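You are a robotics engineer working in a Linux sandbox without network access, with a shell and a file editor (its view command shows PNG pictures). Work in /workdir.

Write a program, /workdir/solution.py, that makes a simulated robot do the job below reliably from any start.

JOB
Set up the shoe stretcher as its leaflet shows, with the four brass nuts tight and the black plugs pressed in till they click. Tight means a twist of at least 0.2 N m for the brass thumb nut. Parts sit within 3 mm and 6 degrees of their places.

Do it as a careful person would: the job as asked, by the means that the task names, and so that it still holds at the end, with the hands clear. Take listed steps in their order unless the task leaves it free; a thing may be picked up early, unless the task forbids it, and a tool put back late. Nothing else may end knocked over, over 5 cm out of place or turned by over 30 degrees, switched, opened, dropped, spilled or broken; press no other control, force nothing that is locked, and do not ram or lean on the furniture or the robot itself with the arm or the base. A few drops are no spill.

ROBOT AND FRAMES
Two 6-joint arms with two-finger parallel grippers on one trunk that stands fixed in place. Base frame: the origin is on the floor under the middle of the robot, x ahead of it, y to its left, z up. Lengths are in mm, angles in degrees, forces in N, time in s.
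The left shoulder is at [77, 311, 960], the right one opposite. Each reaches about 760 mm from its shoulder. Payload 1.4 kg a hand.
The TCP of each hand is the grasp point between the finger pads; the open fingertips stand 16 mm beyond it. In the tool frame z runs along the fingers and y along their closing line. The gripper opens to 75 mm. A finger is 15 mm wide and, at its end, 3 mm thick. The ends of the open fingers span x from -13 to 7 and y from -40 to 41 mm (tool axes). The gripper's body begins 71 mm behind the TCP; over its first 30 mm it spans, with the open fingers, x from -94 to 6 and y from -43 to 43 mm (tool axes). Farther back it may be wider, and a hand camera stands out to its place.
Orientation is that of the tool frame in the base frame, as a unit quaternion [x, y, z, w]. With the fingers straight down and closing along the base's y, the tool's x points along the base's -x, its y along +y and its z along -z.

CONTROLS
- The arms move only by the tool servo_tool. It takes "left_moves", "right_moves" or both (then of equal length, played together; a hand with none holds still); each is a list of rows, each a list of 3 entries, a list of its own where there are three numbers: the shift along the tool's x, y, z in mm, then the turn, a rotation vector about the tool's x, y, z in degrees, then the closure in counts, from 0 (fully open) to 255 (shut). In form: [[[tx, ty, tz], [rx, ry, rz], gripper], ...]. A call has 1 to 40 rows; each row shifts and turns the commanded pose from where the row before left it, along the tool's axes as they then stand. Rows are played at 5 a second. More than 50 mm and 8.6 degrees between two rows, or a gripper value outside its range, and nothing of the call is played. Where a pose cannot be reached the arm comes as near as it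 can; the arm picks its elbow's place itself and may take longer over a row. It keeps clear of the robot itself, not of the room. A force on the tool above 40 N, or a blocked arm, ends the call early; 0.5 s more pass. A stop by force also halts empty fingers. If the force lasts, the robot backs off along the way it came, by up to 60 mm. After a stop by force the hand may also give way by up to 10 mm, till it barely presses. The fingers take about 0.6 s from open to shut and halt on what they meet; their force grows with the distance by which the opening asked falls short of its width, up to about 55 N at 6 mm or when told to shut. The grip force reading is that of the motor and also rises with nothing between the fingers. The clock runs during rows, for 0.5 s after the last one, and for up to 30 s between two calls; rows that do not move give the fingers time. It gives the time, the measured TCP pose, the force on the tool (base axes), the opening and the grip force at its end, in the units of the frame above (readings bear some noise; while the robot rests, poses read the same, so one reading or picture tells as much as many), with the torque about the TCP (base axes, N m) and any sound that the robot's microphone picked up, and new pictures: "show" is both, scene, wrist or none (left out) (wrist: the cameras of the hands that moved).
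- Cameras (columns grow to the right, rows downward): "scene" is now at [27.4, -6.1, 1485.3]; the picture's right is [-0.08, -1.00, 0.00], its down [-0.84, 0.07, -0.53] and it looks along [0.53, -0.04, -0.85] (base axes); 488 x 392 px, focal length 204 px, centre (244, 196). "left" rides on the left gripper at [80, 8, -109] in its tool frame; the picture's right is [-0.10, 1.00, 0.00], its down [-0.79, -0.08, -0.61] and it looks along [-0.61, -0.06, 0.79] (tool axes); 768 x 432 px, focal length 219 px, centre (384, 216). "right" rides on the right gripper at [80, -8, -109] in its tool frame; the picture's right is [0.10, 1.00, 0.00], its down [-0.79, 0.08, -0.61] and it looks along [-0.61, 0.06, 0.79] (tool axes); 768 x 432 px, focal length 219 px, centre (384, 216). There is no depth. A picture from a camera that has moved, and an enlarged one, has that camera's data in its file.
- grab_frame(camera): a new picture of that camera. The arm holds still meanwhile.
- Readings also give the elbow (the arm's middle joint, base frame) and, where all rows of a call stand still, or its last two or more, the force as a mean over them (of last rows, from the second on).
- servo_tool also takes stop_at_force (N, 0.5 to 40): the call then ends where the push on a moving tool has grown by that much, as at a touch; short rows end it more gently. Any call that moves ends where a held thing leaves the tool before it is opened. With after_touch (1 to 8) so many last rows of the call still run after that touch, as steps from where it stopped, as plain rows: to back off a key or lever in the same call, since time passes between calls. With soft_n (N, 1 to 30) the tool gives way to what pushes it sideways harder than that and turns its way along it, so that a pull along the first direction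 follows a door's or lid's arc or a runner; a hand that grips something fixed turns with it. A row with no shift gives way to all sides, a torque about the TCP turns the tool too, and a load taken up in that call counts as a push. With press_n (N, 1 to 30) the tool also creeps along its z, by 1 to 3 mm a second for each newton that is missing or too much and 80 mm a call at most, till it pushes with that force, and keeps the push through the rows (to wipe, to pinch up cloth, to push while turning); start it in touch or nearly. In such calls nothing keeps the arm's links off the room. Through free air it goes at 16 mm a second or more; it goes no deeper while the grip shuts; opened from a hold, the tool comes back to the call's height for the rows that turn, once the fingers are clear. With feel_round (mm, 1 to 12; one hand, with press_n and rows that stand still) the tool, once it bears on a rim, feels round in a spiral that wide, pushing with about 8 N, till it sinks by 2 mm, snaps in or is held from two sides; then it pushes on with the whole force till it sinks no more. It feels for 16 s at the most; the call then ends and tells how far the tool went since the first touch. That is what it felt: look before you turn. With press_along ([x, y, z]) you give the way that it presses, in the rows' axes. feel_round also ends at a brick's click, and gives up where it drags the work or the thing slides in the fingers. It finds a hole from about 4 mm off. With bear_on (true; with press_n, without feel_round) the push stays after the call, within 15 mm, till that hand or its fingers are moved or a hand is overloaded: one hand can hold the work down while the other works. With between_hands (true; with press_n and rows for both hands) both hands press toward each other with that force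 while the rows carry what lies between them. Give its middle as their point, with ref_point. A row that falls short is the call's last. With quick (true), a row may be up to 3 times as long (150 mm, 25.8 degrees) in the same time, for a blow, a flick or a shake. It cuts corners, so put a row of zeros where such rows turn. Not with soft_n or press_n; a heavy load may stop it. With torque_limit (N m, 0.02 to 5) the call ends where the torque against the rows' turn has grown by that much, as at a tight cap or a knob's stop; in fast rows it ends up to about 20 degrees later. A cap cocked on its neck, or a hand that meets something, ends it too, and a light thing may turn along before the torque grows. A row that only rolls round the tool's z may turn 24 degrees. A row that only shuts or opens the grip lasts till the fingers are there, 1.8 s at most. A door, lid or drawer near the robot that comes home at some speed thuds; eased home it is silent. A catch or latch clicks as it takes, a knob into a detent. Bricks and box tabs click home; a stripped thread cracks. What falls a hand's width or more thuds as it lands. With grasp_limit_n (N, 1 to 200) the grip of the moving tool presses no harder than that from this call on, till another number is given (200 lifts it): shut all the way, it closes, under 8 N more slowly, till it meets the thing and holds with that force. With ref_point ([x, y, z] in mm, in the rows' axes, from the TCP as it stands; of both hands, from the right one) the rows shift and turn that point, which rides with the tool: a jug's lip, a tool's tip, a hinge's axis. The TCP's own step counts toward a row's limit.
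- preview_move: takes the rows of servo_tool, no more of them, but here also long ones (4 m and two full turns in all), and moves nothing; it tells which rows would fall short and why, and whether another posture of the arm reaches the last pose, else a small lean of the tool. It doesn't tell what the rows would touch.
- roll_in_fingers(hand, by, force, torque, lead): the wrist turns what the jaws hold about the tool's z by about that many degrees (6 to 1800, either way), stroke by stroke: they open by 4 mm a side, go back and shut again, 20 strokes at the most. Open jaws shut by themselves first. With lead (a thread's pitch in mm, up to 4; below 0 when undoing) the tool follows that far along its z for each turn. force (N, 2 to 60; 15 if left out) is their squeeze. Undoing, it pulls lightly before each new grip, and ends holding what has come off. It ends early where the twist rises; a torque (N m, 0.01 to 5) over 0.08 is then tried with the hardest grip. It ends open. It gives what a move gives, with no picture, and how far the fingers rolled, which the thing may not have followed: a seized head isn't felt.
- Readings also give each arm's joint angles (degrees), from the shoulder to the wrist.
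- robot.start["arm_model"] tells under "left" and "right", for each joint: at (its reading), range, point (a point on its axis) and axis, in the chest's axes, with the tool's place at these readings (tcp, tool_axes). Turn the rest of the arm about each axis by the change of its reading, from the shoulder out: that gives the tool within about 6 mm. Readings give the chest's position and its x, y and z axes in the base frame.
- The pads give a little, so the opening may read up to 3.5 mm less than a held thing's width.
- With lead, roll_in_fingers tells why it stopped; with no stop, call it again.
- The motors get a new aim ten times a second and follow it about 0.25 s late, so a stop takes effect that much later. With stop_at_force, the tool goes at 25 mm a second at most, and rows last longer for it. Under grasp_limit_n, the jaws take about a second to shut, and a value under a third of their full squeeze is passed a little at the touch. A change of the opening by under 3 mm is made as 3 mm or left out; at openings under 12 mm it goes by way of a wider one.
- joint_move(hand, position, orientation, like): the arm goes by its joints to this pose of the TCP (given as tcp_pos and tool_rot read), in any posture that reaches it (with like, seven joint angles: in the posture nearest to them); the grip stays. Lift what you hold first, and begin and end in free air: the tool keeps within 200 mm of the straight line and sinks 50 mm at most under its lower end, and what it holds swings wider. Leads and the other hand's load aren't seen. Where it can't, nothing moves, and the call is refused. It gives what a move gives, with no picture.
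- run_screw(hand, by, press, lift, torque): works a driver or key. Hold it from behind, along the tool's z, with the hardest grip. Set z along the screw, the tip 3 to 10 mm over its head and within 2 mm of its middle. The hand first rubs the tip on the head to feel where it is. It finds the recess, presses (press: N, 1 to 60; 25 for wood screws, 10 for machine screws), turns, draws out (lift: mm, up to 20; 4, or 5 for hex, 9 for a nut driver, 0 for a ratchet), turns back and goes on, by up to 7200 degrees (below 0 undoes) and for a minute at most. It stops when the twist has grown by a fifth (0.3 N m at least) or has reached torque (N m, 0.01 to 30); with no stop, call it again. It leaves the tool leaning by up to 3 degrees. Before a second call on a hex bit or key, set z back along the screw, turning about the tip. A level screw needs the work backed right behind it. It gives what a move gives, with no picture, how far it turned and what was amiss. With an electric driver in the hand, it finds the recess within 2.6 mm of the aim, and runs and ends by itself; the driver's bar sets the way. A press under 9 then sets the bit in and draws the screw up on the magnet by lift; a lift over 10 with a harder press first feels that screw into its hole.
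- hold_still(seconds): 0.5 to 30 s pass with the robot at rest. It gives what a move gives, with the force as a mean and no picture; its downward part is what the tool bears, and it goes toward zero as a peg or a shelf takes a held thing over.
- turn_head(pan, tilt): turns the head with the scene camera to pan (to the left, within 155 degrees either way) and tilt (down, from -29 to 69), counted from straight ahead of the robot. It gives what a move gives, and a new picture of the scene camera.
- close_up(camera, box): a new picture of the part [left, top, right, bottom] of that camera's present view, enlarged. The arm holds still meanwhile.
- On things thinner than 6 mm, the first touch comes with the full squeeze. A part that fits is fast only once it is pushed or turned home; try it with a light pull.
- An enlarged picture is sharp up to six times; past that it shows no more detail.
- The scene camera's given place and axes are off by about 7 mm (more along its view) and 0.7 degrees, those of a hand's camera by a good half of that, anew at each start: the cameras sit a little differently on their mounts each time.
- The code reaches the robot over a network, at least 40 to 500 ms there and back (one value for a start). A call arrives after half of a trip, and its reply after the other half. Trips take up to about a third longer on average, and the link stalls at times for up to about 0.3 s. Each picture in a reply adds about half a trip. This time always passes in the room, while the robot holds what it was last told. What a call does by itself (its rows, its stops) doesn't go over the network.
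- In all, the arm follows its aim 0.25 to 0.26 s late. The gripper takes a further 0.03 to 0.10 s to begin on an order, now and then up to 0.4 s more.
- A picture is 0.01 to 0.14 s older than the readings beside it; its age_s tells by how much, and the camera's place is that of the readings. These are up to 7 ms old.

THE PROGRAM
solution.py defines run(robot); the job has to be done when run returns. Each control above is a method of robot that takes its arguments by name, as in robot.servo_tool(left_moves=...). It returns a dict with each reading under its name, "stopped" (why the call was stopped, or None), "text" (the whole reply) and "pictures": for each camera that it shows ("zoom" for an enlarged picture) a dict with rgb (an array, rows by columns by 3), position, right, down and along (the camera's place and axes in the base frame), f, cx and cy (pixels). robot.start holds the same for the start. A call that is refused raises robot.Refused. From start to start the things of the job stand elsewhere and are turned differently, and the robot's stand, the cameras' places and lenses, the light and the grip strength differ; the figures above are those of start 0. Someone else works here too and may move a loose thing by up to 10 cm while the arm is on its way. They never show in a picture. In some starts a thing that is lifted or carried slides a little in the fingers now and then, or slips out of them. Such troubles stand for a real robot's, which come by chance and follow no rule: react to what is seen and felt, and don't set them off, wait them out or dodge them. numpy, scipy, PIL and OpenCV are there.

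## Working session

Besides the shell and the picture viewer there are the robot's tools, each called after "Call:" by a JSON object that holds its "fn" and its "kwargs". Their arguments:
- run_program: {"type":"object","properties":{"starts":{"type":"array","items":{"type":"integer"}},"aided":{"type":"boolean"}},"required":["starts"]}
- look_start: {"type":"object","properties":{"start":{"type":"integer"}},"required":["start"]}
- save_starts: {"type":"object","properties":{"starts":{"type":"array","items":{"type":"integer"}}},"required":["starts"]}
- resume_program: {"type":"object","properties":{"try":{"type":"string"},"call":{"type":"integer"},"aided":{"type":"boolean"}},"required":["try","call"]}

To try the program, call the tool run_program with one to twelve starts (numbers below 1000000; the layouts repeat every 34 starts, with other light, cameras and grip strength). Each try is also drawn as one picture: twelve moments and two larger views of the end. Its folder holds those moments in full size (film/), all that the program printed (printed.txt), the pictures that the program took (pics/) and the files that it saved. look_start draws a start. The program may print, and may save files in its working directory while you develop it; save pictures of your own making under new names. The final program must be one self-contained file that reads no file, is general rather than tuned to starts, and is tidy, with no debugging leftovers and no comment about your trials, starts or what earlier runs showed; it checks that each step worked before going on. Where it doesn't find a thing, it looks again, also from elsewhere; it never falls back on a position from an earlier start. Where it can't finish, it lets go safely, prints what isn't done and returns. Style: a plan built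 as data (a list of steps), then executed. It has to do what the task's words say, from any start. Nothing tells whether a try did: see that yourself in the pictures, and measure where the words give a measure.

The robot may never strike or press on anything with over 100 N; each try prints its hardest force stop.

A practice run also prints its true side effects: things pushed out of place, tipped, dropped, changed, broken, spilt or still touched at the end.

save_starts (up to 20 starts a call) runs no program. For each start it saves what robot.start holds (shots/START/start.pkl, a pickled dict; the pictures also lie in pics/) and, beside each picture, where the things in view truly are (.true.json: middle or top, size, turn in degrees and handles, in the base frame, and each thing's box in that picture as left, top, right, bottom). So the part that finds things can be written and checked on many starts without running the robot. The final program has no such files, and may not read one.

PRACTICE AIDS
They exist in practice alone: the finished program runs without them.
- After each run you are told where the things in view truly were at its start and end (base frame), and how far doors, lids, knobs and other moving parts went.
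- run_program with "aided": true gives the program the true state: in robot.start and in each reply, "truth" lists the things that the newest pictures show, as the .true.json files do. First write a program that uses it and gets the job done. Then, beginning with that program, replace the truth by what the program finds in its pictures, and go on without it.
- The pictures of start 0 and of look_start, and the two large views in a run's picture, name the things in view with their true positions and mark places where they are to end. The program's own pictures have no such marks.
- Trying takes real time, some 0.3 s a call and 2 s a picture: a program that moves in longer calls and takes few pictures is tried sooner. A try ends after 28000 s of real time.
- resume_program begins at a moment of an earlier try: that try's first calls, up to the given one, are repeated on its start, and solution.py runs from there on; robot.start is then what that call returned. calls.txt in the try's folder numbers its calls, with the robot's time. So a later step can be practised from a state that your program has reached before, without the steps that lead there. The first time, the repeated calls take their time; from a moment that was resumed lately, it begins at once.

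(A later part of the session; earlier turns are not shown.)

```bash
cd /workdir && cat src/a_geometry.py src/b_shapes.py
```

```text
from collections import namedtuple
from itertools import product

import cv2
import numpy as np
from scipy import ndimage, stats
from scipy.spatial import ConvexHull
from scipy.spatial.transform import Rotation

# ---------------------------------------------------------------- geometry
# Poses are 4 x 4 matrices (or stacks of them); mm and degrees throughout.

DOWN = np.array([0, 0, -1.])


def unit(v):
    return v / np.maximum(np.linalg.norm(v, axis=-1, keepdims=True), 1e-12)


def ramp(x, zero, one):
    return np.clip((x - zero) / (one - zero), 0, 1)


def wrap(angle):
    return (angle + 180) % 360 - 180


def shift(x=0., y=0., z=0.):
    pose = np.zeros(np.broadcast(x, y, z).shape + (4, 4)) + np.eye(4)
    pose[..., 0, 3], pose[..., 1, 3], pose[..., 2, 3] = x, y, z
    return pose


def turn(axis, angle):
    i, j = {"x": (1, 2), "y": (2, 0), "z": (0, 1)}[axis]
    c, s = np.cos(np.radians(angle)), np.sin(np.radians(angle))
    pose = np.zeros(np.shape(angle) + (4, 4)) + np.eye(4)
    pose[..., i, i], pose[..., i, j], pose[..., j, i], pose[..., j, j] = c, -s, s, c
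    return pose


def frame(axes, origin):
    pose = np.zeros(np.shape(axes)[:-2] + (4, 4)) + np.eye(4)
    pose[..., :3, :3], pose[..., :3, 3] = axes, origin
    return pose


def inv(pose):
    axes = np.swapaxes(pose[..., :3, :3], -1, -2)
    return frame(axes, -(axes @ pose[..., :3, 3:])[..., 0])


def at(pose, points):
    return np.asarray(points, float) @ np.swapaxes(pose[..., :3, :3], -1, -2) + (
        pose[:3, 3] if pose.ndim == 2 else pose[..., None, :3, 3])


def twist(six):
    """The pose with this shift and rotation vector."""
    six = np.asarray(six, float)
    axes = Rotation.from_rotvec(six[..., 3:].reshape(-1, 3), degrees=True).as_matrix()
    return frame(axes.reshape(six.shape[:-1] + (3, 3)), six[..., :3])


def untwist(pose):
    vector = Rotation.from_matrix(pose[..., :3, :3].reshape(-1, 3, 3)).as_rotvec(degrees=True)
    return np.concatenate([pose[..., :3, 3], vector.reshape(pose.shape[:-2] + (3,))], -1)


def spread(*deviations):
    return np.diag(np.square(np.array(deviations, float)))


def carried(covariance, pose):
    """The covariance of a small twist of a frame, as felt by a frame at pose in it."""
    axes, (x, y, z) = pose[:3, :3].T, np.radians(pose[:3, 3])
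    lever = np.array([[0, z, -y], [-z, 0, x], [y, -x, 0]])
    carry = np.block([[axes, axes @ lever], [np.zeros((3, 3)), axes]])
    return carry @ covariance @ carry.T


def heading(pose):
    return np.degrees(np.arctan2(pose[..., 1, 0], pose[..., 0, 0]))


def lean(pose):
    return np.degrees(np.arccos(np.clip(pose[..., 2, 2], -1, 1)))


def circle(radius, z, x=0., y=0., n=24):
    a = np.arange(n) * 2 * np.pi / n
    return np.c_[x + radius * np.cos(a), y + radius * np.sin(a), np.full(n, float(z))]


def lathe(profile, x=0., y=0., n=24):
    return np.vstack([circle(radius, z, x, y, n) for radius, z in profile])


def box(xs, ys, zs):
    return np.array([(x, y, z) for x in xs for y in ys for z in zs], float)


def ball(radius, centre, n=30):
    z, around = np.linspace(-1, 1, n), np.arange(n) * 2.4
    return centre + radius * np.c_[np.sqrt(1 - z * z) * np.cos(around), np.sqrt(1 - z * z) * np.sin(around), z]


class Solid:
    """A convex piece, with points sampled along its edges."""

    def __init__(self, points, stuff=None, step=2.):
        hull = ConvexHull(points)
        self.stuff, self.points = stuff, hull.points[hull.vertices]
        self.planes = hull.equations[np.unique(hull.equations.round(4), axis=0, return_index=True)[1]]
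        self.centre = (self.points.min(0) + self.points.max(0)) / 2
        self.radius = np.linalg.norm(self.points - self.centre, axis=1).max()
        face, k = np.nonzero(hull.neighbors > np.arange(len(hull.neighbors))[:, None])
        one, two = hull.equations[face, :3], hull.equations[hull.neighbors[face, k], :3]
        a, b = (hull.points[hull.simplices[face, (k + i) % 3]] for i in (1, 2))
        length = np.linalg.norm(b - a, axis=1)
        count = np.ceil(length / step).astype(int) * ((one * two).sum(1) < 1 - 1e-7)
        edge = np.repeat(np.arange(len(a)), count)
        part = (np.arange(len(edge)) - np.repeat(np.cumsum(count) - count, count) + .5) / count[edge]
        self.samples = a[edge] + part[:, None] * (b - a)[edge]
        self.along, self.length = unit(b - a)[edge], length[edge] / count[edge]
        self.one, self.two = one[edge], two[edge]

    def outline(self, eye):
        """Points, directions, outward directions and lengths of the outline as seen from eye."""
        ray = eye - self.samples
        k = ((self.one * ray).sum(1) > 0) != ((self.two * ray).sum(1) > 0)
        return self.samples[k], self.along[k], (self.one + self.two)[k], self.length[k]

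    def chords(self, points, direction):
        """How far a line through each point runs within the piece."""
        rate = self.planes[:, :3] @ direction + 1e-9
        t = -(points @ self.planes[:, :3].T + self.planes[:, 3]) / rate
        return t[..., rate > 0].min(-1) - t[..., rate < 0].max(-1)

    def hides(self, eye, points, grow):
        ray = points - eye
        t = np.clip(((self.centre - eye) * ray).sum(1) / (ray * ray).sum(1), 0, 1)
        near = np.linalg.norm(eye + t[:, None] * ray - self.centre, axis=1) < self.radius + grow
        if near.any():
            rate = ray[near] @ self.planes[:, :3].T
            rate[np.abs(rate) < 1e-9] = 1e-9
            t = (grow - self.planes[:, :3] @ eye - self.planes[:, 3]) / rate
            near[near] = np.where(rate < 0, t, 0).max(1) < np.minimum(np.where(rate > 0, t, 1).min(1), 1)
        return near


class Shape:
    """Convex pieces, and holes (x, y, radius) in a top face of height top(x); the wide ones go right through."""

    def __init__(self, solids, holes=(), top=None):
        self.solids, self.holes = solids, np.array(holes, float).reshape(-1, 3)
        self.points = np.vstack([solid.points for solid in solids])
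        self.centre = (self.points.min(0) + self.points.max(0)) / 2
        self.radius = np.linalg.norm(self.points - self.centre, axis=1).max()
        self.top, self.mouths = top, []
        for x, y, radius in holes:
            for up in (1, 0) if radius > 4 else (1,):
                rim, out = circle(radius, 0, x, y, 16), circle(1, 0, n=16)
                rim[:, 2] = up * top(rim[:, 0])
                out[:, 2] = up * top(rim[:, 0] + out[:, 0]) - rim[:, 2]
                along = unit(np.roll(rim, -1, 0) - np.roll(rim, 1, 0))
                self.mouths.append((2 * up - 1, (rim, along, out, np.full(16, radius * np.pi / 8))))

    def rims(self, eye):
        """Points, directions, outward directions and lengths of each hole's rim that faces eye."""
        return [rim for facing, rim in self.mouths if facing * unit(eye - rim[0][0])[2] > .25]


# ---------------------------------------------------------------- the kit
# The world frame is the base plate's: origin in the middle of its top, x away from the robot.
# A wooden or metal part has its origin at the foot of its rear hole and x toward its toe.

TABLE = -17.
PIN_HOLE, PLUG_HOLE = 4.45, 3.35
STRETCHER = 66.
HEEL_POST, INSTEP_POST, POST_TOP = -108., -8., 62.
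DOWEL_TOP, PIN_TOP = 38.6, 16.6
INNER_PIN, OUTER_PIN = (-3., 39.), (-3., 95.)


def block(stuff, outline, height, slopes, rounding, holes, side=1):
    """A prism whose top falls off from given x on and whose upper edge is rounded."""
    def top(x):
        return height - sum(slope * np.maximum(0, x - start) for start, slope in slopes) + 0 * x

    rim = np.array(outline, float)
    ahead = unit(np.roll(rim, -1, 0) - rim)
    behind = np.roll(ahead, 1, 0)
    out = (ahead + behind)[:, ::-1] * (-1, 1) / (1 + (ahead * behind).sum(1))[:, None]
    out /= np.maximum(1, np.linalg.norm(out, axis=1, keepdims=True) / 1.5)
    layers = [np.c_[rim, 0 * rim[:, 0]]]
    for inset, drop in ((0, 1), (.3, .3), (1, 0)) if rounding[0] > 1 else ((0, 1), (1, 0)):
        ring = rim - inset * rounding[0] * out
        layers.append(np.c_[ring, top(ring[:, 0]) - drop * rounding[1]])
    return Shape([Solid(np.vstack(layers) * (1, side, 1), stuff)], [(x, side * y, r) for x, y, r in holes], top)


def bevelled(shape, start, slope):
    """A block with its top cut off by a plane that falls from x = start on."""
    def top(x):
        return shape.top(x) - slope * np.maximum(0, x - start)

    points = shape.points
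    over = points[:, 2] - shape.top(start) + slope * (points[:, 0] - start)
    above, below = over > 0, over <= 0
    part = over[above, None] / (over[above, None] - over[below])
    cut = points[above, None] + part[..., None] * (points[below] - points[above, None])
    return Shape([Solid(np.vstack([points[below], cut.reshape(-1, 3)]), shape.solids[0].stuff)], shape.holes, top)


def mirrored(half):
    return half + [(x, -y) for x, y in half[::-1] if y]


def outer_toe(side):
    outline = [(-17.3, 2), (-14.2, 11.8), (.1, 14.2), (21, 17.5), (35.5, 18.8), (50.2, 18.4), (66.5, 16),
               (78.2, 12.9), (89.9, 8.7), (100.5, 3.7), (110.8, -2.3), (123.1, -12), (129.4, -22),
               (128.6, -26.8), (101.2, -27.4), (74.4, -26.8), (59.8, -25.3), (47.1, -23.3), (19.4, -18.4),
               (-.8, -13.8), (-13.3, -7.6)]
    holes = [(0, 0, PIN_HOLE), (95, -11, PIN_HOLE), (59.3, 0, PLUG_HOLE)]
    return block("wood", outline, 26, [(70, .08), (104, .12)], (4.6, 3.1), holes, side)


def inner_toe(side):
    outline = [(-17.2, 1), (-14.5, 6.8), (-1.1, 12.1), (19.1, 17), (46.2, 21.3), (62.7, 23.6), (75.9, 24.2),
               (100, 24.5), (123.1, 24), (135.2, 22.7), (136.2, 7.7), (128.2, -3), (117, -9.4), (106, -13.7),
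               (92.6, -15.9), (79.8, -17), (69, -17.2), (54.5, -17.3), (37.8, -16.5), (9.3, -12.9), (-14.6, -9)]
    holes = [(0, 0, PIN_HOLE), (101, 5, PIN_HOLE), (67.2, .7, PLUG_HOLE)]
    return block("wood", outline, 26, [(76, .09), (92, .1)], (3.7, 2.8), holes, side)


HEEL = mirrored([(-26.1, 0), (-25.1, 9.6), (-22.3, 17), (-17.1, 22.8), (-9.4, 26.3), (0, 28.2), (11, 29),
                 (28.6, 28.9), (42.7, 28.3), (45.5, 16), (46, 0)])
INSTEP = mirrored([(-18.3, 0), (-17.5, 11.5), (-14.3, 20.9), (-8.8, 26.8), (-1.5, 29.2), (12, 28.9), (21.8, 28.1),
                   (34.9, 24.3), (42.1, 18.1), (45.6, 8.4), (46.1, 0)])
HEEL_HOLES = [(0, 0, PIN_HOLE), (24, 0, PIN_HOLE)]
INSTEP_HOLES = [(0, 0, PIN_HOLE), (22, 0, PIN_HOLE)]

SHAPES = {
    "heel riser": block("blue", HEEL, 12, [], (.5, .5), HEEL_HOLES),
    "heel block": block("wood", HEEL, 34, [], (7.7, 6.8), HEEL_HOLES),
    "instep block": bevelled(block("brown", INSTEP, 20, [], (8, 5.5), INSTEP_HOLES), 14.9, .29),
    "wedge": block("grey", mirrored([(-12.1, 13.6), (31.1, 6.6)]), 26, [], (.6, .7), INSTEP_HOLES),
    "plug stand": block("grey", mirrored([(-17.3, 12), (-16.1, 14.8), (-13.3, 16), (63.3, 16), (66.1, 14.8), (67.3, 12)]),
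                       17, [], (.6, .7), [(0, 0, 3.6), (50, 0, 3.6)]),
    "left inner toe": inner_toe(1),
    "right inner toe": inner_toe(-1),
    "left outer toe": outer_toe(1),
    "right outer toe": outer_toe(-1),
    # The plug's origin is under its head, the nut's in its lower face.
    "plug": Shape([Solid(lathe([(9.08, 0), (9.08, 7.8), (7.15, 11.25), (3.3, 12.75), (.5, 13)]), "black", 1.5),
                   Solid(lathe([(3, 0), (3, -8), (1.9, -9.1)], n=12), "black", 1.5)]),
    "nut": Shape([Solid(lathe([(13.5, 4.4), (13.5, 13.3), (12.8, 14)]), "brass", 1.5),
                  Solid(lathe([(8.2, 0), (8.2, 4.9)]), "brass", 1.5)], [(0, 0, 4.25)], lambda x: 14 + 0 * x),
}

NEEDED = [kind for kind in SHAPES if kind != "plug stand"]

PINS = [(x, side * y, top) for side in (1, -1) for x, y, top in (
    (HEEL_POST, STRETCHER, POST_TOP), (HEEL_POST + 24, STRETCHER, DOWEL_TOP),
    (INSTEP_POST, STRETCHER, POST_TOP), (INSTEP_POST + 22, STRETCHER, DOWEL_TOP),
    (*INNER_PIN, PIN_TOP), (98, 44, PIN_TOP), (*OUTER_PIN, PIN_TOP), (92, 84, PIN_TOP))]


def base_plate():
    slab = [lathe([(15, TABLE), (15, -.7), (14.3, 0)], x, y, 16) for x in (-135, 135) for y in (-110, 110)]
    tips = [lathe([(4, top - 15)] * (top == POST_TOP) + [(3.9, top - 1.55), (3.1, top)], x, y, 16)
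            for x, y, top in PINS]
    return Shape([Solid(np.vstack(slab), "red", 4)] + [Solid(tip, "steel") for tip in tips])


PLATE = base_plate()
FITTINGS = Shape([Solid(lathe([(4, 0), (4, top)], x, y, 8)) for x, y, top in PINS]
                 + [Solid(box((-58, -26), (y - 6, y + 6), (0, 12))) for y in (STRETCHER, -STRETCHER)]
                 + [Solid(lathe([(6, 0), (6, 4)], x, 0, 8)) for x in (-135, 135)])


def finger(side, gap):
    """The tip, the root and the rear wing of a finger, from sections (z, x from, x to, inside, outside)."""
    pieces = ([(16, -2.8, 5, .5, 2.2), (14.8, -4.9, 6, .1, 2.8), (4, -14.4, 6, 0, 5.3), (-13, -29.8, 5.9, .8, 7.9)],
              [(-13, -29.8, 5.9, .8, 7.9), (-33, -49, 6, 1.8, 16), (-55, -70, 6, 3, 24), (-66, -70, 6, 3, 24)],
              [(-42, -66, -50, 2, 19), (-52, -94, -50, 3, 24), (-66, -94, -50, 3, 24)])
    return [np.vstack([box((a, b), side * (gap / 2 + np.array([inside, outside])), (z,))
                       for z, a, b, inside, outside in piece]) for piece in pieces]


PALM = box((-94, 6.5), (-42, 42), (-56, -86))


def hand_shape(gap):
    return Shape([Solid(piece) for side in (1, -1) for piece in finger(side, gap)] + [Solid(PALM)])


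def fingers_shape(gap):
    return Shape([Solid(piece, "black") for side in (1, -1) for piece in finger(side, gap)[:2]])
```

```bash
cd /workdir && cat src/g_plans.py
```

```text
# ---------------------------------------------------------------- planning grasps and ways

ROOM_COST = np.array([np.inf, 14, 6, 3, 1.6, 1, .5, .25, .1, 0])
OPENINGS = ((15, .2), (11, .5), (8, 1), (5.5, 2.5))
REGRASP, QUARTER_TURN, HOVER = 2.5, 8., 40.
# How far from a shoulder the fingers can still get behind a part.
REACH = 728.
BITE, PAD = (-2, 0, 9), [(4, 0, 13), (-4, 0, 13), (4, 0, 5), (-9, 0, 5)]
TILTS, ROUGH_TILTS = np.arange(-30, 56, 5), (-28, -15, -5, 10, 25, 40, 50, 55)
# Where along a part its sides are gripped, and how far above its underside the fingertips end.
GRIPS = {"heel riser": ((14, 4, 28), (2.5,)), "heel block": ((14, 4, 28), (12, 19)), "instep block": ((10, 2), (3,)),
         "wedge": ((-8, 8), (9, 15)), "inner toe": ((62, 50, 74, 6), (8, 13)), "outer toe": ((45, 56, 34, 6), (8, 13))}


def square_holds(kind):
    """Firm holds on a resting part: x, y, the fingers' heading, their tilts, the tips' height, and a cost."""
    if kind == "nut":
        return [(x, 0, 0, TILTS, low, .4 * (x != 0) + .6 * (low > 4)) for x in (0, -4, 3) for low in (3.5, 6.5)]
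    if kind == "plug":
        return [(-6, 0, 180, (-35, -33), 2.2, 0), (-1, 0, 0, (48, 52, 55), 2.2, .5)]
    xs, lows = GRIPS[kind.replace("left ", "").replace("right ", "")]
    solid = SHAPES[kind].solids[0]
    rim, found = solid.samples[(solid.samples[:, 2] < .1) & (np.abs(solid.along[:, 0]) > .7)], []
    for rank, x in enumerate(xs):
        near = rim[np.abs(rim[:, 0] - x) < 7]
        slope, y = np.mean([np.polyfit(side[:, 0] - x, side[:, 1], 1) for side in (near[near[:, 1] > 0], near[near[:, 1] < 0])], 0)
        found += [(x, y, np.degrees(slope) + back, TILTS, low, .3 * rank + .4 * (low > lows[0]))
                  for back in (0, 180) for low in lows[:1 if SHAPES[kind].centre[0] - x > 30 else 2]]
    if kind == "wedge":
        found += [(9.5, 0, yaw, TILTS, low, .4 * (low > lows[0]) - .5) for yaw in (90, 270) for low in lows]
    middle = SHAPES[kind].centre
    return [(x - middle[0], y - middle[1], *rest, cost + 3 * ramp(middle[0] - x, 30, 50)) for x, y, *rest, cost in found]


def rough_holds(kind):
    """Holds that only serve to move a part to a better place: as above, and a sideways lean."""
    lowest = {"plug": 2.5, "nut": 3.5}.get(kind) or square_holds(kind)[0][4]
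    ends = (0, -5) if kind == "plug" else (0, -5, 5) if kind == "nut" else (0, -7, 7, -14, 14)
    variants = [*product(ends, (0,), (0, 3.5)), *product((0,), (12, -12) if kind == "plug" else (12, -12, 24, -24), (0,))]
    yaws = {"nut": [0], "plug": range(0, 360, 15), "wedge": range(0, 360, 15), "instep block": range(0, 360, 15)}.get(
        kind, [back + skew for back in (0, 180) for skew in (-24, -12, 0, 12, 24)])
    for yaw, (ahead, aside, higher) in product(yaws, variants):
        skew = min(abs(wrap(2 * yaw)) / 2, 12 + abs(wrap(4 * yaw)) / 4)
        cost = .3 + min(skew / 6, 3) + abs(aside) / 4 + abs(ahead) / 5 + higher / 3.5
        if kind != "instep block" or ahead >= 0 or skew <= 15:
            yield (*(ahead * turn("z", yaw)[:2, 0]), yaw, ROUGH_TILTS, lowest + higher, cost, aside)
    if "heel" in kind:
        yield from ((0, 0, yaw, TILTS, lowest, 7, 0) for yaw in (90, 270))


def turning_holds(points):
    """Holds on a part that lies the wrong way up, across wherever it is narrowest."""
    yaws, top = np.arange(0, 360, 5), points[:, 2].max()
    lengths, widths = np.ptp(at(turn("z", -yaws), points), axis=1).T[:2]
    narrow = (widths < ndimage.minimum_filter(widths, 5, mode="wrap") + .02) & (widths < 66)
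    for yaw, length in zip(yaws[narrow], lengths[narrow]):
        for ahead, low in product((0, -.2, .2), {2.5, max(top / 2 - 5, 2.5), max(top - 14, 2.5)}):
            yield (*(ahead * min(length, 70) * turn("z", yaw)[:2, 0]), yaw, (-35, -25, -10, 10, 25, 40, 52), low, 3 * abs(ahead), 0)


class Grasps:
    """The poses of the tool in a part's frame that grip it as it lies; a firm one is square enough to fit the part with."""

    def __init__(self, kind, tip=np.eye(4)):
        lying, rows = RESTING[kind] @ tip, []
        points = at(lying, SURFACES[kind])
        if lean(tip) > 1:
            holds = [(*hold, False) for hold in turning_holds(points)]
        else:
            holds = [(*hold, 0, True) for hold in square_holds(kind)] + [(*hold, False) for hold in rough_holds(kind)]
        for x, y, yaw, tilts, low, cost, aside, firm in holds:
            place = shift(x, y) @ turn("z", yaw)
            local, rough = at(inv(place), points), not firm and kind != "plug"
            across = local[np.abs(local[:, 0]) < 35, 1]
            width = np.ptp(across) + 10 * np.radians(abs(aside)) * (kind != "plug")
            for hand in turn("x", aside) @ hand_pose(0, np.array(tilts)):
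                lowest = at(hand, box((-5, 6.5), (-width / 2 - 8, width / 2 + 8), (16,)))[:, 2].min()
                bite = at(hand, BITE)
                pose = place @ shift(-bite[0], (across.min() + across.max()) / 2 - bite[1], low - lowest) @ hand
                grasp = inv(lying) @ pose
                # The part slips away if it is much wider elsewhere than between the pads.
                pads = at(grasp, PAD) + np.multiply.outer((0, -3, 3), (inv(lying) @ place)[:3, 0])[:, None]
                chords = SHAPES[kind].solids[0].chords(pads, grasp[:3, 1]).max(1)
                slips = chords[0] < width - 5 if lean(tip) > 1 else ramp(chords.max() - chords[0], 1.2, 2.2) * rough
                # The wedge is squeezed out of fingers that point toward its wide end.
                slips = max(slips, ramp(-grasp[0, 2], .46, .67) * (kind == "wedge"))
                if at(pose, (0, 0, 16))[2] < points[:, 2].max() - 5:
                    rows.append((grasp, width, cost + 15 * slips, firm))
        self.pose, self.width, self.cost, self.firm = (np.array(column) for column in zip(*rows))


SURFACES = {kind: np.vstack([np.vstack([solid.points, solid.samples[::3], solid.centre]) for solid in shape.solids])
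            for kind, shape in SHAPES.items()}
GRASPS = {kind: Grasps(kind) for kind in NEEDED}


def catches(kind, seat):
    """The heights above its seat at which a part can catch on a pin or on the edge of a hole."""
    if kind == "plug":
        return [9.1]
    if "toe" in kind:
        return [PIN_TOP, PIN_TOP - 6]
    return [top - seat[2, 3] for top in (POST_TOP, 46, DOWEL_TOP)[:1 if kind == "nut" else 3]]


def spins(kind, seated):
    """The turns about its own axis that leave a part as it is, as far as a grasp goes."""
    return turn("z", np.arange(0, 360, 15. if seated else 10.) if kind == "nut" or kind == "plug" and seated else np.zeros(1))


def assess(arm, relief, tools, width, rise=HOVER):
    """What it costs to come straight down to each tool pose, and how wide the fingers should be there."""
    cost, gap = np.full(tools.shape[:-2], np.inf), np.zeros(tools.shape[:-2])
    q = arm.calibration.joints(tools)
    ok = within(q) & (tools[..., 2, 2] < -.2)
    above = q.copy()
    above[ok] = arm.calibration.joints(shift(z=rise) @ tools[ok])
    ok &= within(above)
    width = np.broadcast_to(width, ok.shape)
    for k in np.array_split(np.argwhere(ok), ok.sum() // 1000 + 1):
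        k = tuple(k.T)
        frames = arm.calibration.frames(q[k])
        body = ROOM_COST[body_room(arm, relief, frames)]
        reach = np.linalg.norm(finger_points(0.)[:, ::2], axis=1)
        gaps = np.minimum([width[k] + more for more, _ in OPENINGS], 75)
        fingers = [ROOM_COST[relief.room(at(frames[6], finger_points(wide)), 1 + reach / 50, ramp(reach, 40, 200))]
                   + extra + 3 * ramp(wide - width[k], more, 0) + np.where(wide < width[k] + 2, np.inf, 0)
                   for wide, (more, extra) in zip(gaps, OPENINGS)]
        limits = np.minimum(np.minimum(q[k], above[k]) - LOWEST, HIGHEST - np.maximum(q[k], above[k]))
        cramped = 2 * ramp(limits[:, 2:], 14, 3).max(1) + 3 * ramp(np.minimum(q[k], above[k])[:, 2], 50, 32)
        steep = (np.degrees(np.arccos(np.clip(-frames[6][:, 2, 2], -1, 1))) / 55) ** 2 + .3 * frames[6][:, 2, 0].clip(0)
        gap[k] = np.take_along_axis(gaps, np.argmin(fingers, 0)[None], 0)[0]
        own = ROOM_COST[own_room(arm, q[k] + lag(arm.sign, q[k], np.tanh(2 * (q[k] - above[k]))), gap[k])]
        cost[k] = np.maximum(body + np.min(fingers, 0), own) + cramped + steep
    for failed in arm.shunned:
        like = (tools[..., :3, :3] * failed[:3, :3]).sum((-1, -2)) > 1 + 2 * np.cos(np.radians(20))
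        cost += 3 * (like & (np.linalg.norm((tools - failed)[..., :3, 3], axis=-1) < 25))
    return cost, gap


def best_spin(arm, relief, kind, poses, grasps, widths, seated=False):
    """For each pose of a part and each grasp: the cost, the tool's pose and the opening."""
    tools = poses[:, None, None] @ spins(kind, seated)[:, None] @ grasps
    if seated:
        cost, gap = assess(arm, relief, shift(z=4 * (kind == "plug")) @ tools, widths, max(HOVER, catches(kind, poses[0])[0] + 25))
    else:
        cost, gap = assess(arm, relief, tools, widths)
    i, j = np.indices((len(poses), len(grasps)))
    k = cost.argmin(1)
    return cost[i, k, j], tools[i, k, j], gap[i, k, j]


def grip_costs(room, relief, part):
    """What it costs to take a part where it lies, by arm and grasp."""
    grasps = GRASPS[part.kind]
    return np.array([best_spin(arm, relief, part.kind, part.pose[None], inv(part.tip) @ grasps.pose, grasps.width)[0][0]
                     for arm in room.arms]) + grasps.cost


class Route:
    """The cheapest way of a part to its goal: which hand takes it how, and where it may be set down on the way.

    The goal is a seat, or several places on the table. Reluctance is an added cost for each arm."""

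    def __init__(self, room, relief, part, goal, reluctance=(0, 0)):
        kind, grasps = part.kind, GRASPS[part.kind]
        holds = inv(part.tip) @ grasps.pose

        def costs(poses, wanted, holds=grasps.pose, seated=False):
            """By arm, pose and grasp."""
            table = np.full((len(room.arms), len(poses), len(grasps.cost)), np.inf)
            for arm, row, k in zip(room.arms, table, np.broadcast_to(wanted, table.shape[::2])):
                if k.any():
                    row[:, k] = best_spin(arm, relief, kind, poses, holds[k], grasps.width[k], seated)[0]
            return table

        def cheapest(table, count):
            return np.isfinite(table) & (table <= np.sort(table, None)[count])

        def laying():
            return (costs(shift(z=3) @ self.stops, cheapest(take, 30), holds) + self.rest[:, None]).min(1, initial=np.inf)

        take = grip_costs(room, relief, part) + np.array(reluctance)[:, None]
        if goal.ndim == 3:
            self.stops, self.rest = goal, costs(goal, grasps.firm & (grasps.cost < .3)).min((0, 2))
            total = take + laying()
        else:
            self.stops, self.rest = np.zeros((0, 4, 4)), np.zeros(0)
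            fit = costs(goal[None], grasps.firm, seated=True)[:, 0] + grasps.cost
            total = take + (fit if lean(part.tip) < 1 else np.inf)
        if goal.ndim == 2 and total.min() > 3 + REGRASP and np.isfinite(take).any():
            stops = room.stops(relief, kind)
            rest = (costs(stops, cheapest(fit, 7)) + grasps.cost + fit[:, None]).min((0, 2)) + REGRASP
            best = np.argsort(rest)[:40]
            self.stops, self.rest = stops[best], rest[best]
            total = np.minimum(total, take + laying())
            for stride, enough in ((len(stops) // 45 * 2 + 1, 6 + 2 * REGRASP), (1, 25)):
                if total.min() > enough:
                    k = np.r_[best[:15], np.arange(len(stops))[::stride]]
                    self.stops, self.rest = stops[k], rest[k]
                    legs = costs(self.stops, grasps.cost < .4)
                    for _ in range(2):
                        onward = (legs + self.rest[:, None]).min(1, keepdims=True, initial=np.inf)
                        self.rest = np.minimum(self.rest, (legs + onward).min((0, 2)) + REGRASP)
                    total = np.minimum(total, take + laying())
        a, g = np.unravel_index(total.argmin(), total.shape)
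        self.cost, self.arm, self.grasp, self.width = total[a, g], room.arms[a], holds[g], grasps.width[g]
        self.firm, self.take = grasps.firm[g] and lean(part.tip) < 1, take.min()
        _, self.tool, self.gap = (x[0, 0] for x in best_spin(self.arm, relief, kind, part.pose[None], holds[g, None], self.width))


def releases(arm, kind, grasp, width):
    """With each of DOWNS pointing down: what it costs to let go of a part, and how high over the table it then is."""
    hand = at(grasp, np.vstack([finger_points(width + OPENINGS[2][0]), hand_points(arm)]))
    height = np.maximum((hand @ DOWNS.T).max(0) + 6 - (SHAPES[kind].points @ DOWNS.T).max(0), 3)
    aside, ahead = (DOWNS @ grasp[:3, 1:3]).T
    cost = QUARTER_TURN * LIES[kind].turns + (height + LIES[kind].drop) / 6 + 2 * np.abs(aside)
    return np.where(ahead > .3, cost, np.inf), height


class Turn:
    """The cheapest way to take a part that lies the wrong way up, so that it can be let go nearer to its proper side."""

    firm, stops, rest, take = False, (), 0., np.inf

    def __init__(self, room, relief, part, reluctance):
        grasps = Grasps(part.kind, part.tip)
        tools = part.pose @ grasps.pose
        costs, gaps = np.swapaxes([assess(arm, relief, tools, grasps.width) for arm in room.arms], 0, 1)
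        costs += grasps.cost + np.array(reluctance)[:, None]
        for g in np.flatnonzero(np.isfinite(costs).any(0)):
            costs[:, g] += releases(room.arms[0], part.kind, grasps.pose[g], grasps.width[g])[0].min() - QUARTER_TURN
        a, g = np.unravel_index(costs.argmin(), costs.shape)
        self.cost, self.arm, self.tool, self.gap = costs[a, g], room.arms[a], tools[g], gaps[a, g]
        self.grasp, self.width = grasps.pose[g], grasps.width[g]


def tips_on(point, tilts):
    """Tool poses that set the lowest edge of the shut fingertips on a point."""
    hands = hand_pose(np.arange(0, 360, 15.)[:, None], np.array(tilts, float)).reshape(-1, 4, 4)
    tips = 16 * hands[:, :3, 2] + (2 + 2 * ramp(-hands[:, 2, :1], .25, .55)) * hands[:, :3, 0]
    tips[:, 2] = at(hands, [(-2.8, 0, 16), (5, 0, 16)])[..., 2].min(1)
    return shift(*(point - tips).T) @ hands


class Drag:
    """The cheapest way to slide a part toward a place where it can be gripped, with a finger over its edge or in a hole."""

    COST, SHUT = 9., -3.
    WAYS = (turn("z", np.arange(0, 360, 15.))[:, None, :3, 0] * np.array([25, 45, 70, 100, 140, 190])[:, None]).reshape(-1, 3)

    def __init__(self, room, relief, part, reluctance=(0, 0)):
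        self.cost, self.arm, self.gap = np.inf, room.arms[0], 0.
        contacts = [*self.over_edge(part), *self.in_holes(part)]
        tools, pulls, places, costs, strokes = (np.concatenate(column) for column in zip(*contacts))
        ways, grasps, levers = self.free_ways(room, relief, part), GRASPS[part.kind], places - part.middle()
        k = grasps.cost < 4
        ends = shift(*ways.T) @ part.pose @ inv(part.tip)
        onward = np.min([(best_spin(arm, relief, part.kind, ends, grasps.pose[k], grasps.width[k])[0] + grasps.cost[k]).min(1)
                         for arm in room.arms], 0) + np.linalg.norm(ways, axis=1) / 40 + self.COST
        for arm, added in zip(room.arms, reluctance):
            first = assess(arm, relief, tools, self.SHUT, 25)[0] + costs
            for rest, way in sorted(zip(onward + added, ways), key=lambda pair: pair[0]):
                askew = 1 - pulls @ unit(way)
                askew = np.where(askew < .2, 10 * askew + np.abs(np.cross(levers, unit(way))[:, 2]) / 5, np.inf)
                easy = np.argsort(first + askew)[:12]
                if rest + (first + askew).min() < self.cost:
                    path = shift(*np.linspace(0 * way, way, 9).T)[:, None] @ tools[easy]
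                    cost = rest + (askew + costs)[easy] + assess(arm, relief, path, self.SHUT, 25)[0].max(0)
                    if cost.min() < self.cost:
                        best = easy[cost.argmin()]
                        self.cost, self.arm, self.tool = cost.min(), arm, tools[best]
                        self.way = unit(way) * min(np.linalg.norm(way), strokes[best])

    @staticmethod
    def over_edge(part):
        """Tool poses with a finger's back on the part; how each pulls, where it touches, its cost and its longest stroke.

        A flat finger only rolls a plug, and must stop before its tip gets over it."""
        points = at(part.pose, SURFACES[part.kind])
        for side, (x, y, z) in product((1, -1), ((-4, 5.3, 4), (-1, 3.7, 11))):
            hands = hand_pose(np.arange(0, 360, 7.5)[:, None], np.arange(14, 72, 4.)).reshape(-1, 4, 4) @ turn("z", 90 * side)
            faces = at(hands, [(0, -.98 * side, .19)])[:, 0]
            depth = faces @ points.T
            touching = ramp(depth - depth.min(1, keepdims=True), 2.5, 0)
            touched = touching @ points / touching.sum(1, keepdims=True)
            touched += faces * (depth.min(1) - (touched * faces).sum(1))[:, None]
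            flat = ramp(180 - lean(hands), 55, 70)
            strokes = np.where((flat > .3) & (part.kind == "plug"), 2 * (17 - z), np.inf)
            yield shift(*touched.T) @ hands @ shift(-x, y * side, -z), unit(faces * (1, 1, 0)), touched, 4 * flat + (z - 4) / 2, strokes

    @staticmethod
    def in_holes(part):
        """The same with a corner of the fingertips in one of the part's holes."""
        tips = finger_points(0.)[finger_points(0.)[:, 2] > 14]
        for (x, y, radius), roll in product(part.shape.holes, (0, 35, -35, 65, -65)):
            if radius > 4 and not part.tumbled():
                hands = hand_pose(np.arange(0, 360, 7.5)[:, None], np.arange(28, 66, 6.)).reshape(-1, 4, 4) @ turn("z", roll)
                corners = at(hands, tips)
                corners = corners[np.arange(len(hands)), corners[..., 2].argmin(1)]
                mouth, pulls = at(part.pose, (x, y, part.shape.top(x) - 1)), -unit(hands[:, :3, 2] * (1, 1, 0))
                foot = ((at(part.pose, part.shape.points) - mouth) @ pulls.T).max(0)
                costs = 2 + 3 * ramp(foot, 25, 8) + 3 * (abs(roll) > 50)
                yield shift(*(mouth - 1.5 * pulls - corners).T) @ hands, pulls, mouth + 0 * pulls, costs, 70 + 0 * foot

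    def free_ways(self, room, relief, part):
        points = at(part.pose, SURFACES[part.kind])
        points = points - 2 * unit(points - part.middle()) + np.linspace(0, 1, 12)[:, None, None, None] * self.WAYS[:, None]
        overlaps = (relief.heights.ravel()[relief.cells(points)] > 10 * TABLE + 20).sum(-1)
        safe = room.inside(part.middle() + self.WAYS) >= min(room.inside(part.middle()) - 4, 40)
        return self.WAYS[(overlaps <= overlaps[0]).all(0) & (overlaps[-1] == 0) & safe]


class Rake:
    """A sweep with the straight side of a toe half, held so, that brings a part from beyond reach toward an arm.

    The toe half follows path, turned inward as far as the arm allows; met are the loose parts in its way."""

    def __init__(self, room, part, toe, grasp):
        arm, relief = min(room.arms, key=lambda arm: arm.distance(part.middle())), room.relief(*room.loose(*NEEDED))
        front = toe.shape.points[toe.shape.points[:, 0] > 100]
        edge = max(front[:, 1], key=abs)
        side, body = np.sign(edge), at(part.pose, SURFACES[part.kind]) - part.middle() * (1, 1, 0)
        places, path, angles = [part.middle() * (1, 1, 0)], [], np.arange(4, 45, 2.)
        while not path or arm.distance(places[-1]) > REACH - 12 and len(path) < 36:
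            facings = shift(*places[-1]) @ turn("z", arm.bearing(places[-1]) + side * angles)
            along, across = np.moveaxis(body @ facings[:, :3, :2] * (1, side), -1, 0)
            poses = facings @ shift(.4 * along.max(1) + 18 - front[:, 0].max(), side * across.min(1) - edge, TABLE + 2)
            k = (assess(arm, relief, poses @ grasp, 30.)[0] - angles / 4).argmin()
            path += [poses[k] @ shift(y=-9 * side)] * (not path) + [poses[k]]
            places.append(at(facings[k], (0, 5 * side, 0)))
            angles = angles[k] + np.arange(-1, 3.)
        self.toe, self.path, self.way = toe, np.array(path), places[-1] - places[0]
        swept = np.vstack([*at(self.path[::2], SURFACES[toe.kind]), *(body + place + (0, 0, 2) for place in places[::2]),
                           *at(self.path[::2] @ grasp, np.vstack([hand_points(arm), finger_points(30.)]))])
        self.met = [other for other in room.loose(*NEEDED) if other not in (part, toe)
                    and np.linalg.norm(swept - other.middle(), axis=1).min() < other.shape.radius + 10]
        self.cost = (assess(arm, relief, self.path @ grasp, 30.)[0].max() + ROOM_COST[relief.room(swept[None], 0, 0)[0]]
                     + 4 * len(self.met) + len(path) / 3 + (0 if room.inside(places[-1]) > 30 else np.inf))


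def best_rake(room, part):
    """The cheapest rake, with what it takes to fetch its toe half by the heel; None if there is none."""
    rakes = []
    for toe in room.loose(*(kind for kind in NEEDED if "toe" in kind and kind != part.kind)):
        grasps = GRASPS[toe.kind].pose[GRASPS[toe.kind].firm]
        rake = Rake(room, part, toe, grasps[(at(grasps, [(0, 0, -100)])[:, 0] @ (-1, 0, .1)).argmax()])
        if np.isfinite(rake.cost):
            rake.cost += Route(room, room.relief(toe, *rake.met), toe, rake.path[0]).cost
        rakes += [rake] if np.isfinite(rake.cost) else []
    return min(rakes, key=lambda rake: rake.cost, default=None)


def best_move(room, relief, part, goal, reluctance=(0, 0)):
    route = Turn(room, relief, part, reluctance) if part.tumbled() else Route(room, relief, part, goal, reluctance)
    if route.take < 6 or route.cost < Drag.COST + 4 + 4 * (part.kind == "plug") or rise(part.kind, part.pose @ inv(part.tip)) > 1:
        return route
    return min(route, Drag(room, relief, part, reluctance), key=lambda move: move.cost)


def in_the_way(room, part, seat, cost):
    """The loose parts without which a part could be brought to its seat for clearly less than this cost."""
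    def distance(other):
        return np.linalg.norm(other.middle() - part.middle()) - other.shape.radius

    def cost_without(others):
        return best_move(room, room.relief(part, *others), part, seat).cost

    near = [other for other in room.loose(*NEEDED) if other is not part and distance(other) < 200]
    least = cost_without(near)
    if not least < cost - 6:
        return []
    for other in sorted(near, key=distance, reverse=True):
        if len(near) > 1 and cost_without(set(near) - {other}) < least + 2.5:
            near.remove(other)
    return near


def hand_room(arm, relief, q, gap, held):
    """The margins that the hand, and the points that it holds, keep on their way at these joint angles."""
    frames = arm.calibration.frames(q)
    fingers = relief.room(at(frames[6], np.vstack([finger_points(gap), held])), 3, 1)
    return np.where(within(q, 1), np.min([fingers, body_room(arm, relief, frames), own_room(arm, q, gap)], 0), -1)


def plan_way(arm, relief, end, gap, held):
    """Joint angles from where the arm stands to end: straight up, low over or round whatever is between, and straight down."""
    def climb(q):
        tool = arm.calibration.frames(q)[6]
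        path = arm.calibration.joints(shift(z=np.arange(0, 170, 10.)) @ tool)
        path += q - path[0] if within(path[0], -5) else 0
        path[0] = q
        room = np.minimum(hand_room(arm, relief, np.nan_to_num(path), gap, held), len(Relief.MARGINS))
        room[1:][np.cumsum(~within(path[1:], 1)) > 0] = -2
        return path[:room.argmax() + 1], max(room.max(), 0)

    def drawn_in(q, radius):
        tool = arm.calibration.frames(q)[6]
        inward = (arm.shoulder() - tool[:3, 3]) * (1, 1, 0)
        nearer = arm.calibration.joints(shift(*inward * max(1 - radius / np.linalg.norm(inward), 0)) @ tool)
        return nearer if within(nearer, 5) else q

    def cross(corners, spare):
        """The way through these corners, lifted by the shoulder where it has to be, and its greatest height."""
        lifts = np.arange(0, 60, 2.)[:, None] * (0, -1, 0, 0, 0, 0)
        path = np.vstack([corners[:1], *(arm.swing_path(a, b, 15) for a, b in zip(corners, corners[1:]))])
        way = np.arange(len(path))
        wanted = np.minimum(np.minimum(first + way // 2, last + way[::-1] // 2), len(Relief.MARGINS)) - spare
        clear = np.array([hand_room(arm, relief, q + lifts, gap, held) for q in path]) >= wanted[:, None]
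        lift = np.where(clear.any(1), clear.argmax(1), np.inf)
        lift = (lift[:, None] - np.maximum(np.abs(way[:, None] - way) - 1, 0)).max(0)
        if not (np.isfinite(lift).all() and clear[way, lift.astype(int)].all()):
            return None, np.inf
        path = path + lifts[lift.astype(int)]
        return path, arm.calibration.frames(path)[6][:, 2, 3].max()

    (up, first), (down, last) = climb(arm.q), climb(end)
    ends = np.array([up[-1], down[-1]])
    low = max(arm.calibration.frames(ends)[6][:, 2, 3].max() + 20, 125)
    detours = [[], *([drawn_in(q, radius) for q in ends] for radius in (500, 420, 340)), [np.r_[q[0], PARKED[1:4], q[4:]] for q in ends]]
    for spare in (0, 2, 4, 9):
        over, least = None, np.inf
        for detour in detours:
            path, height = cross(np.array([ends[0], *detour, ends[1]]), spare) if least > low else (None, np.inf)
            if height < least - 15:
                over, least = path, height
        if over is not None:
            return np.vstack([up[1:][::-2][::-1], arm.swing_path(up[-1], over[0]), over[1:][::-2][::-1],
                              arm.swing_path(over[-1], down[-1]), down[:-1][::2][::-1]])
    raise Trouble("no way for the hand was found")
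```

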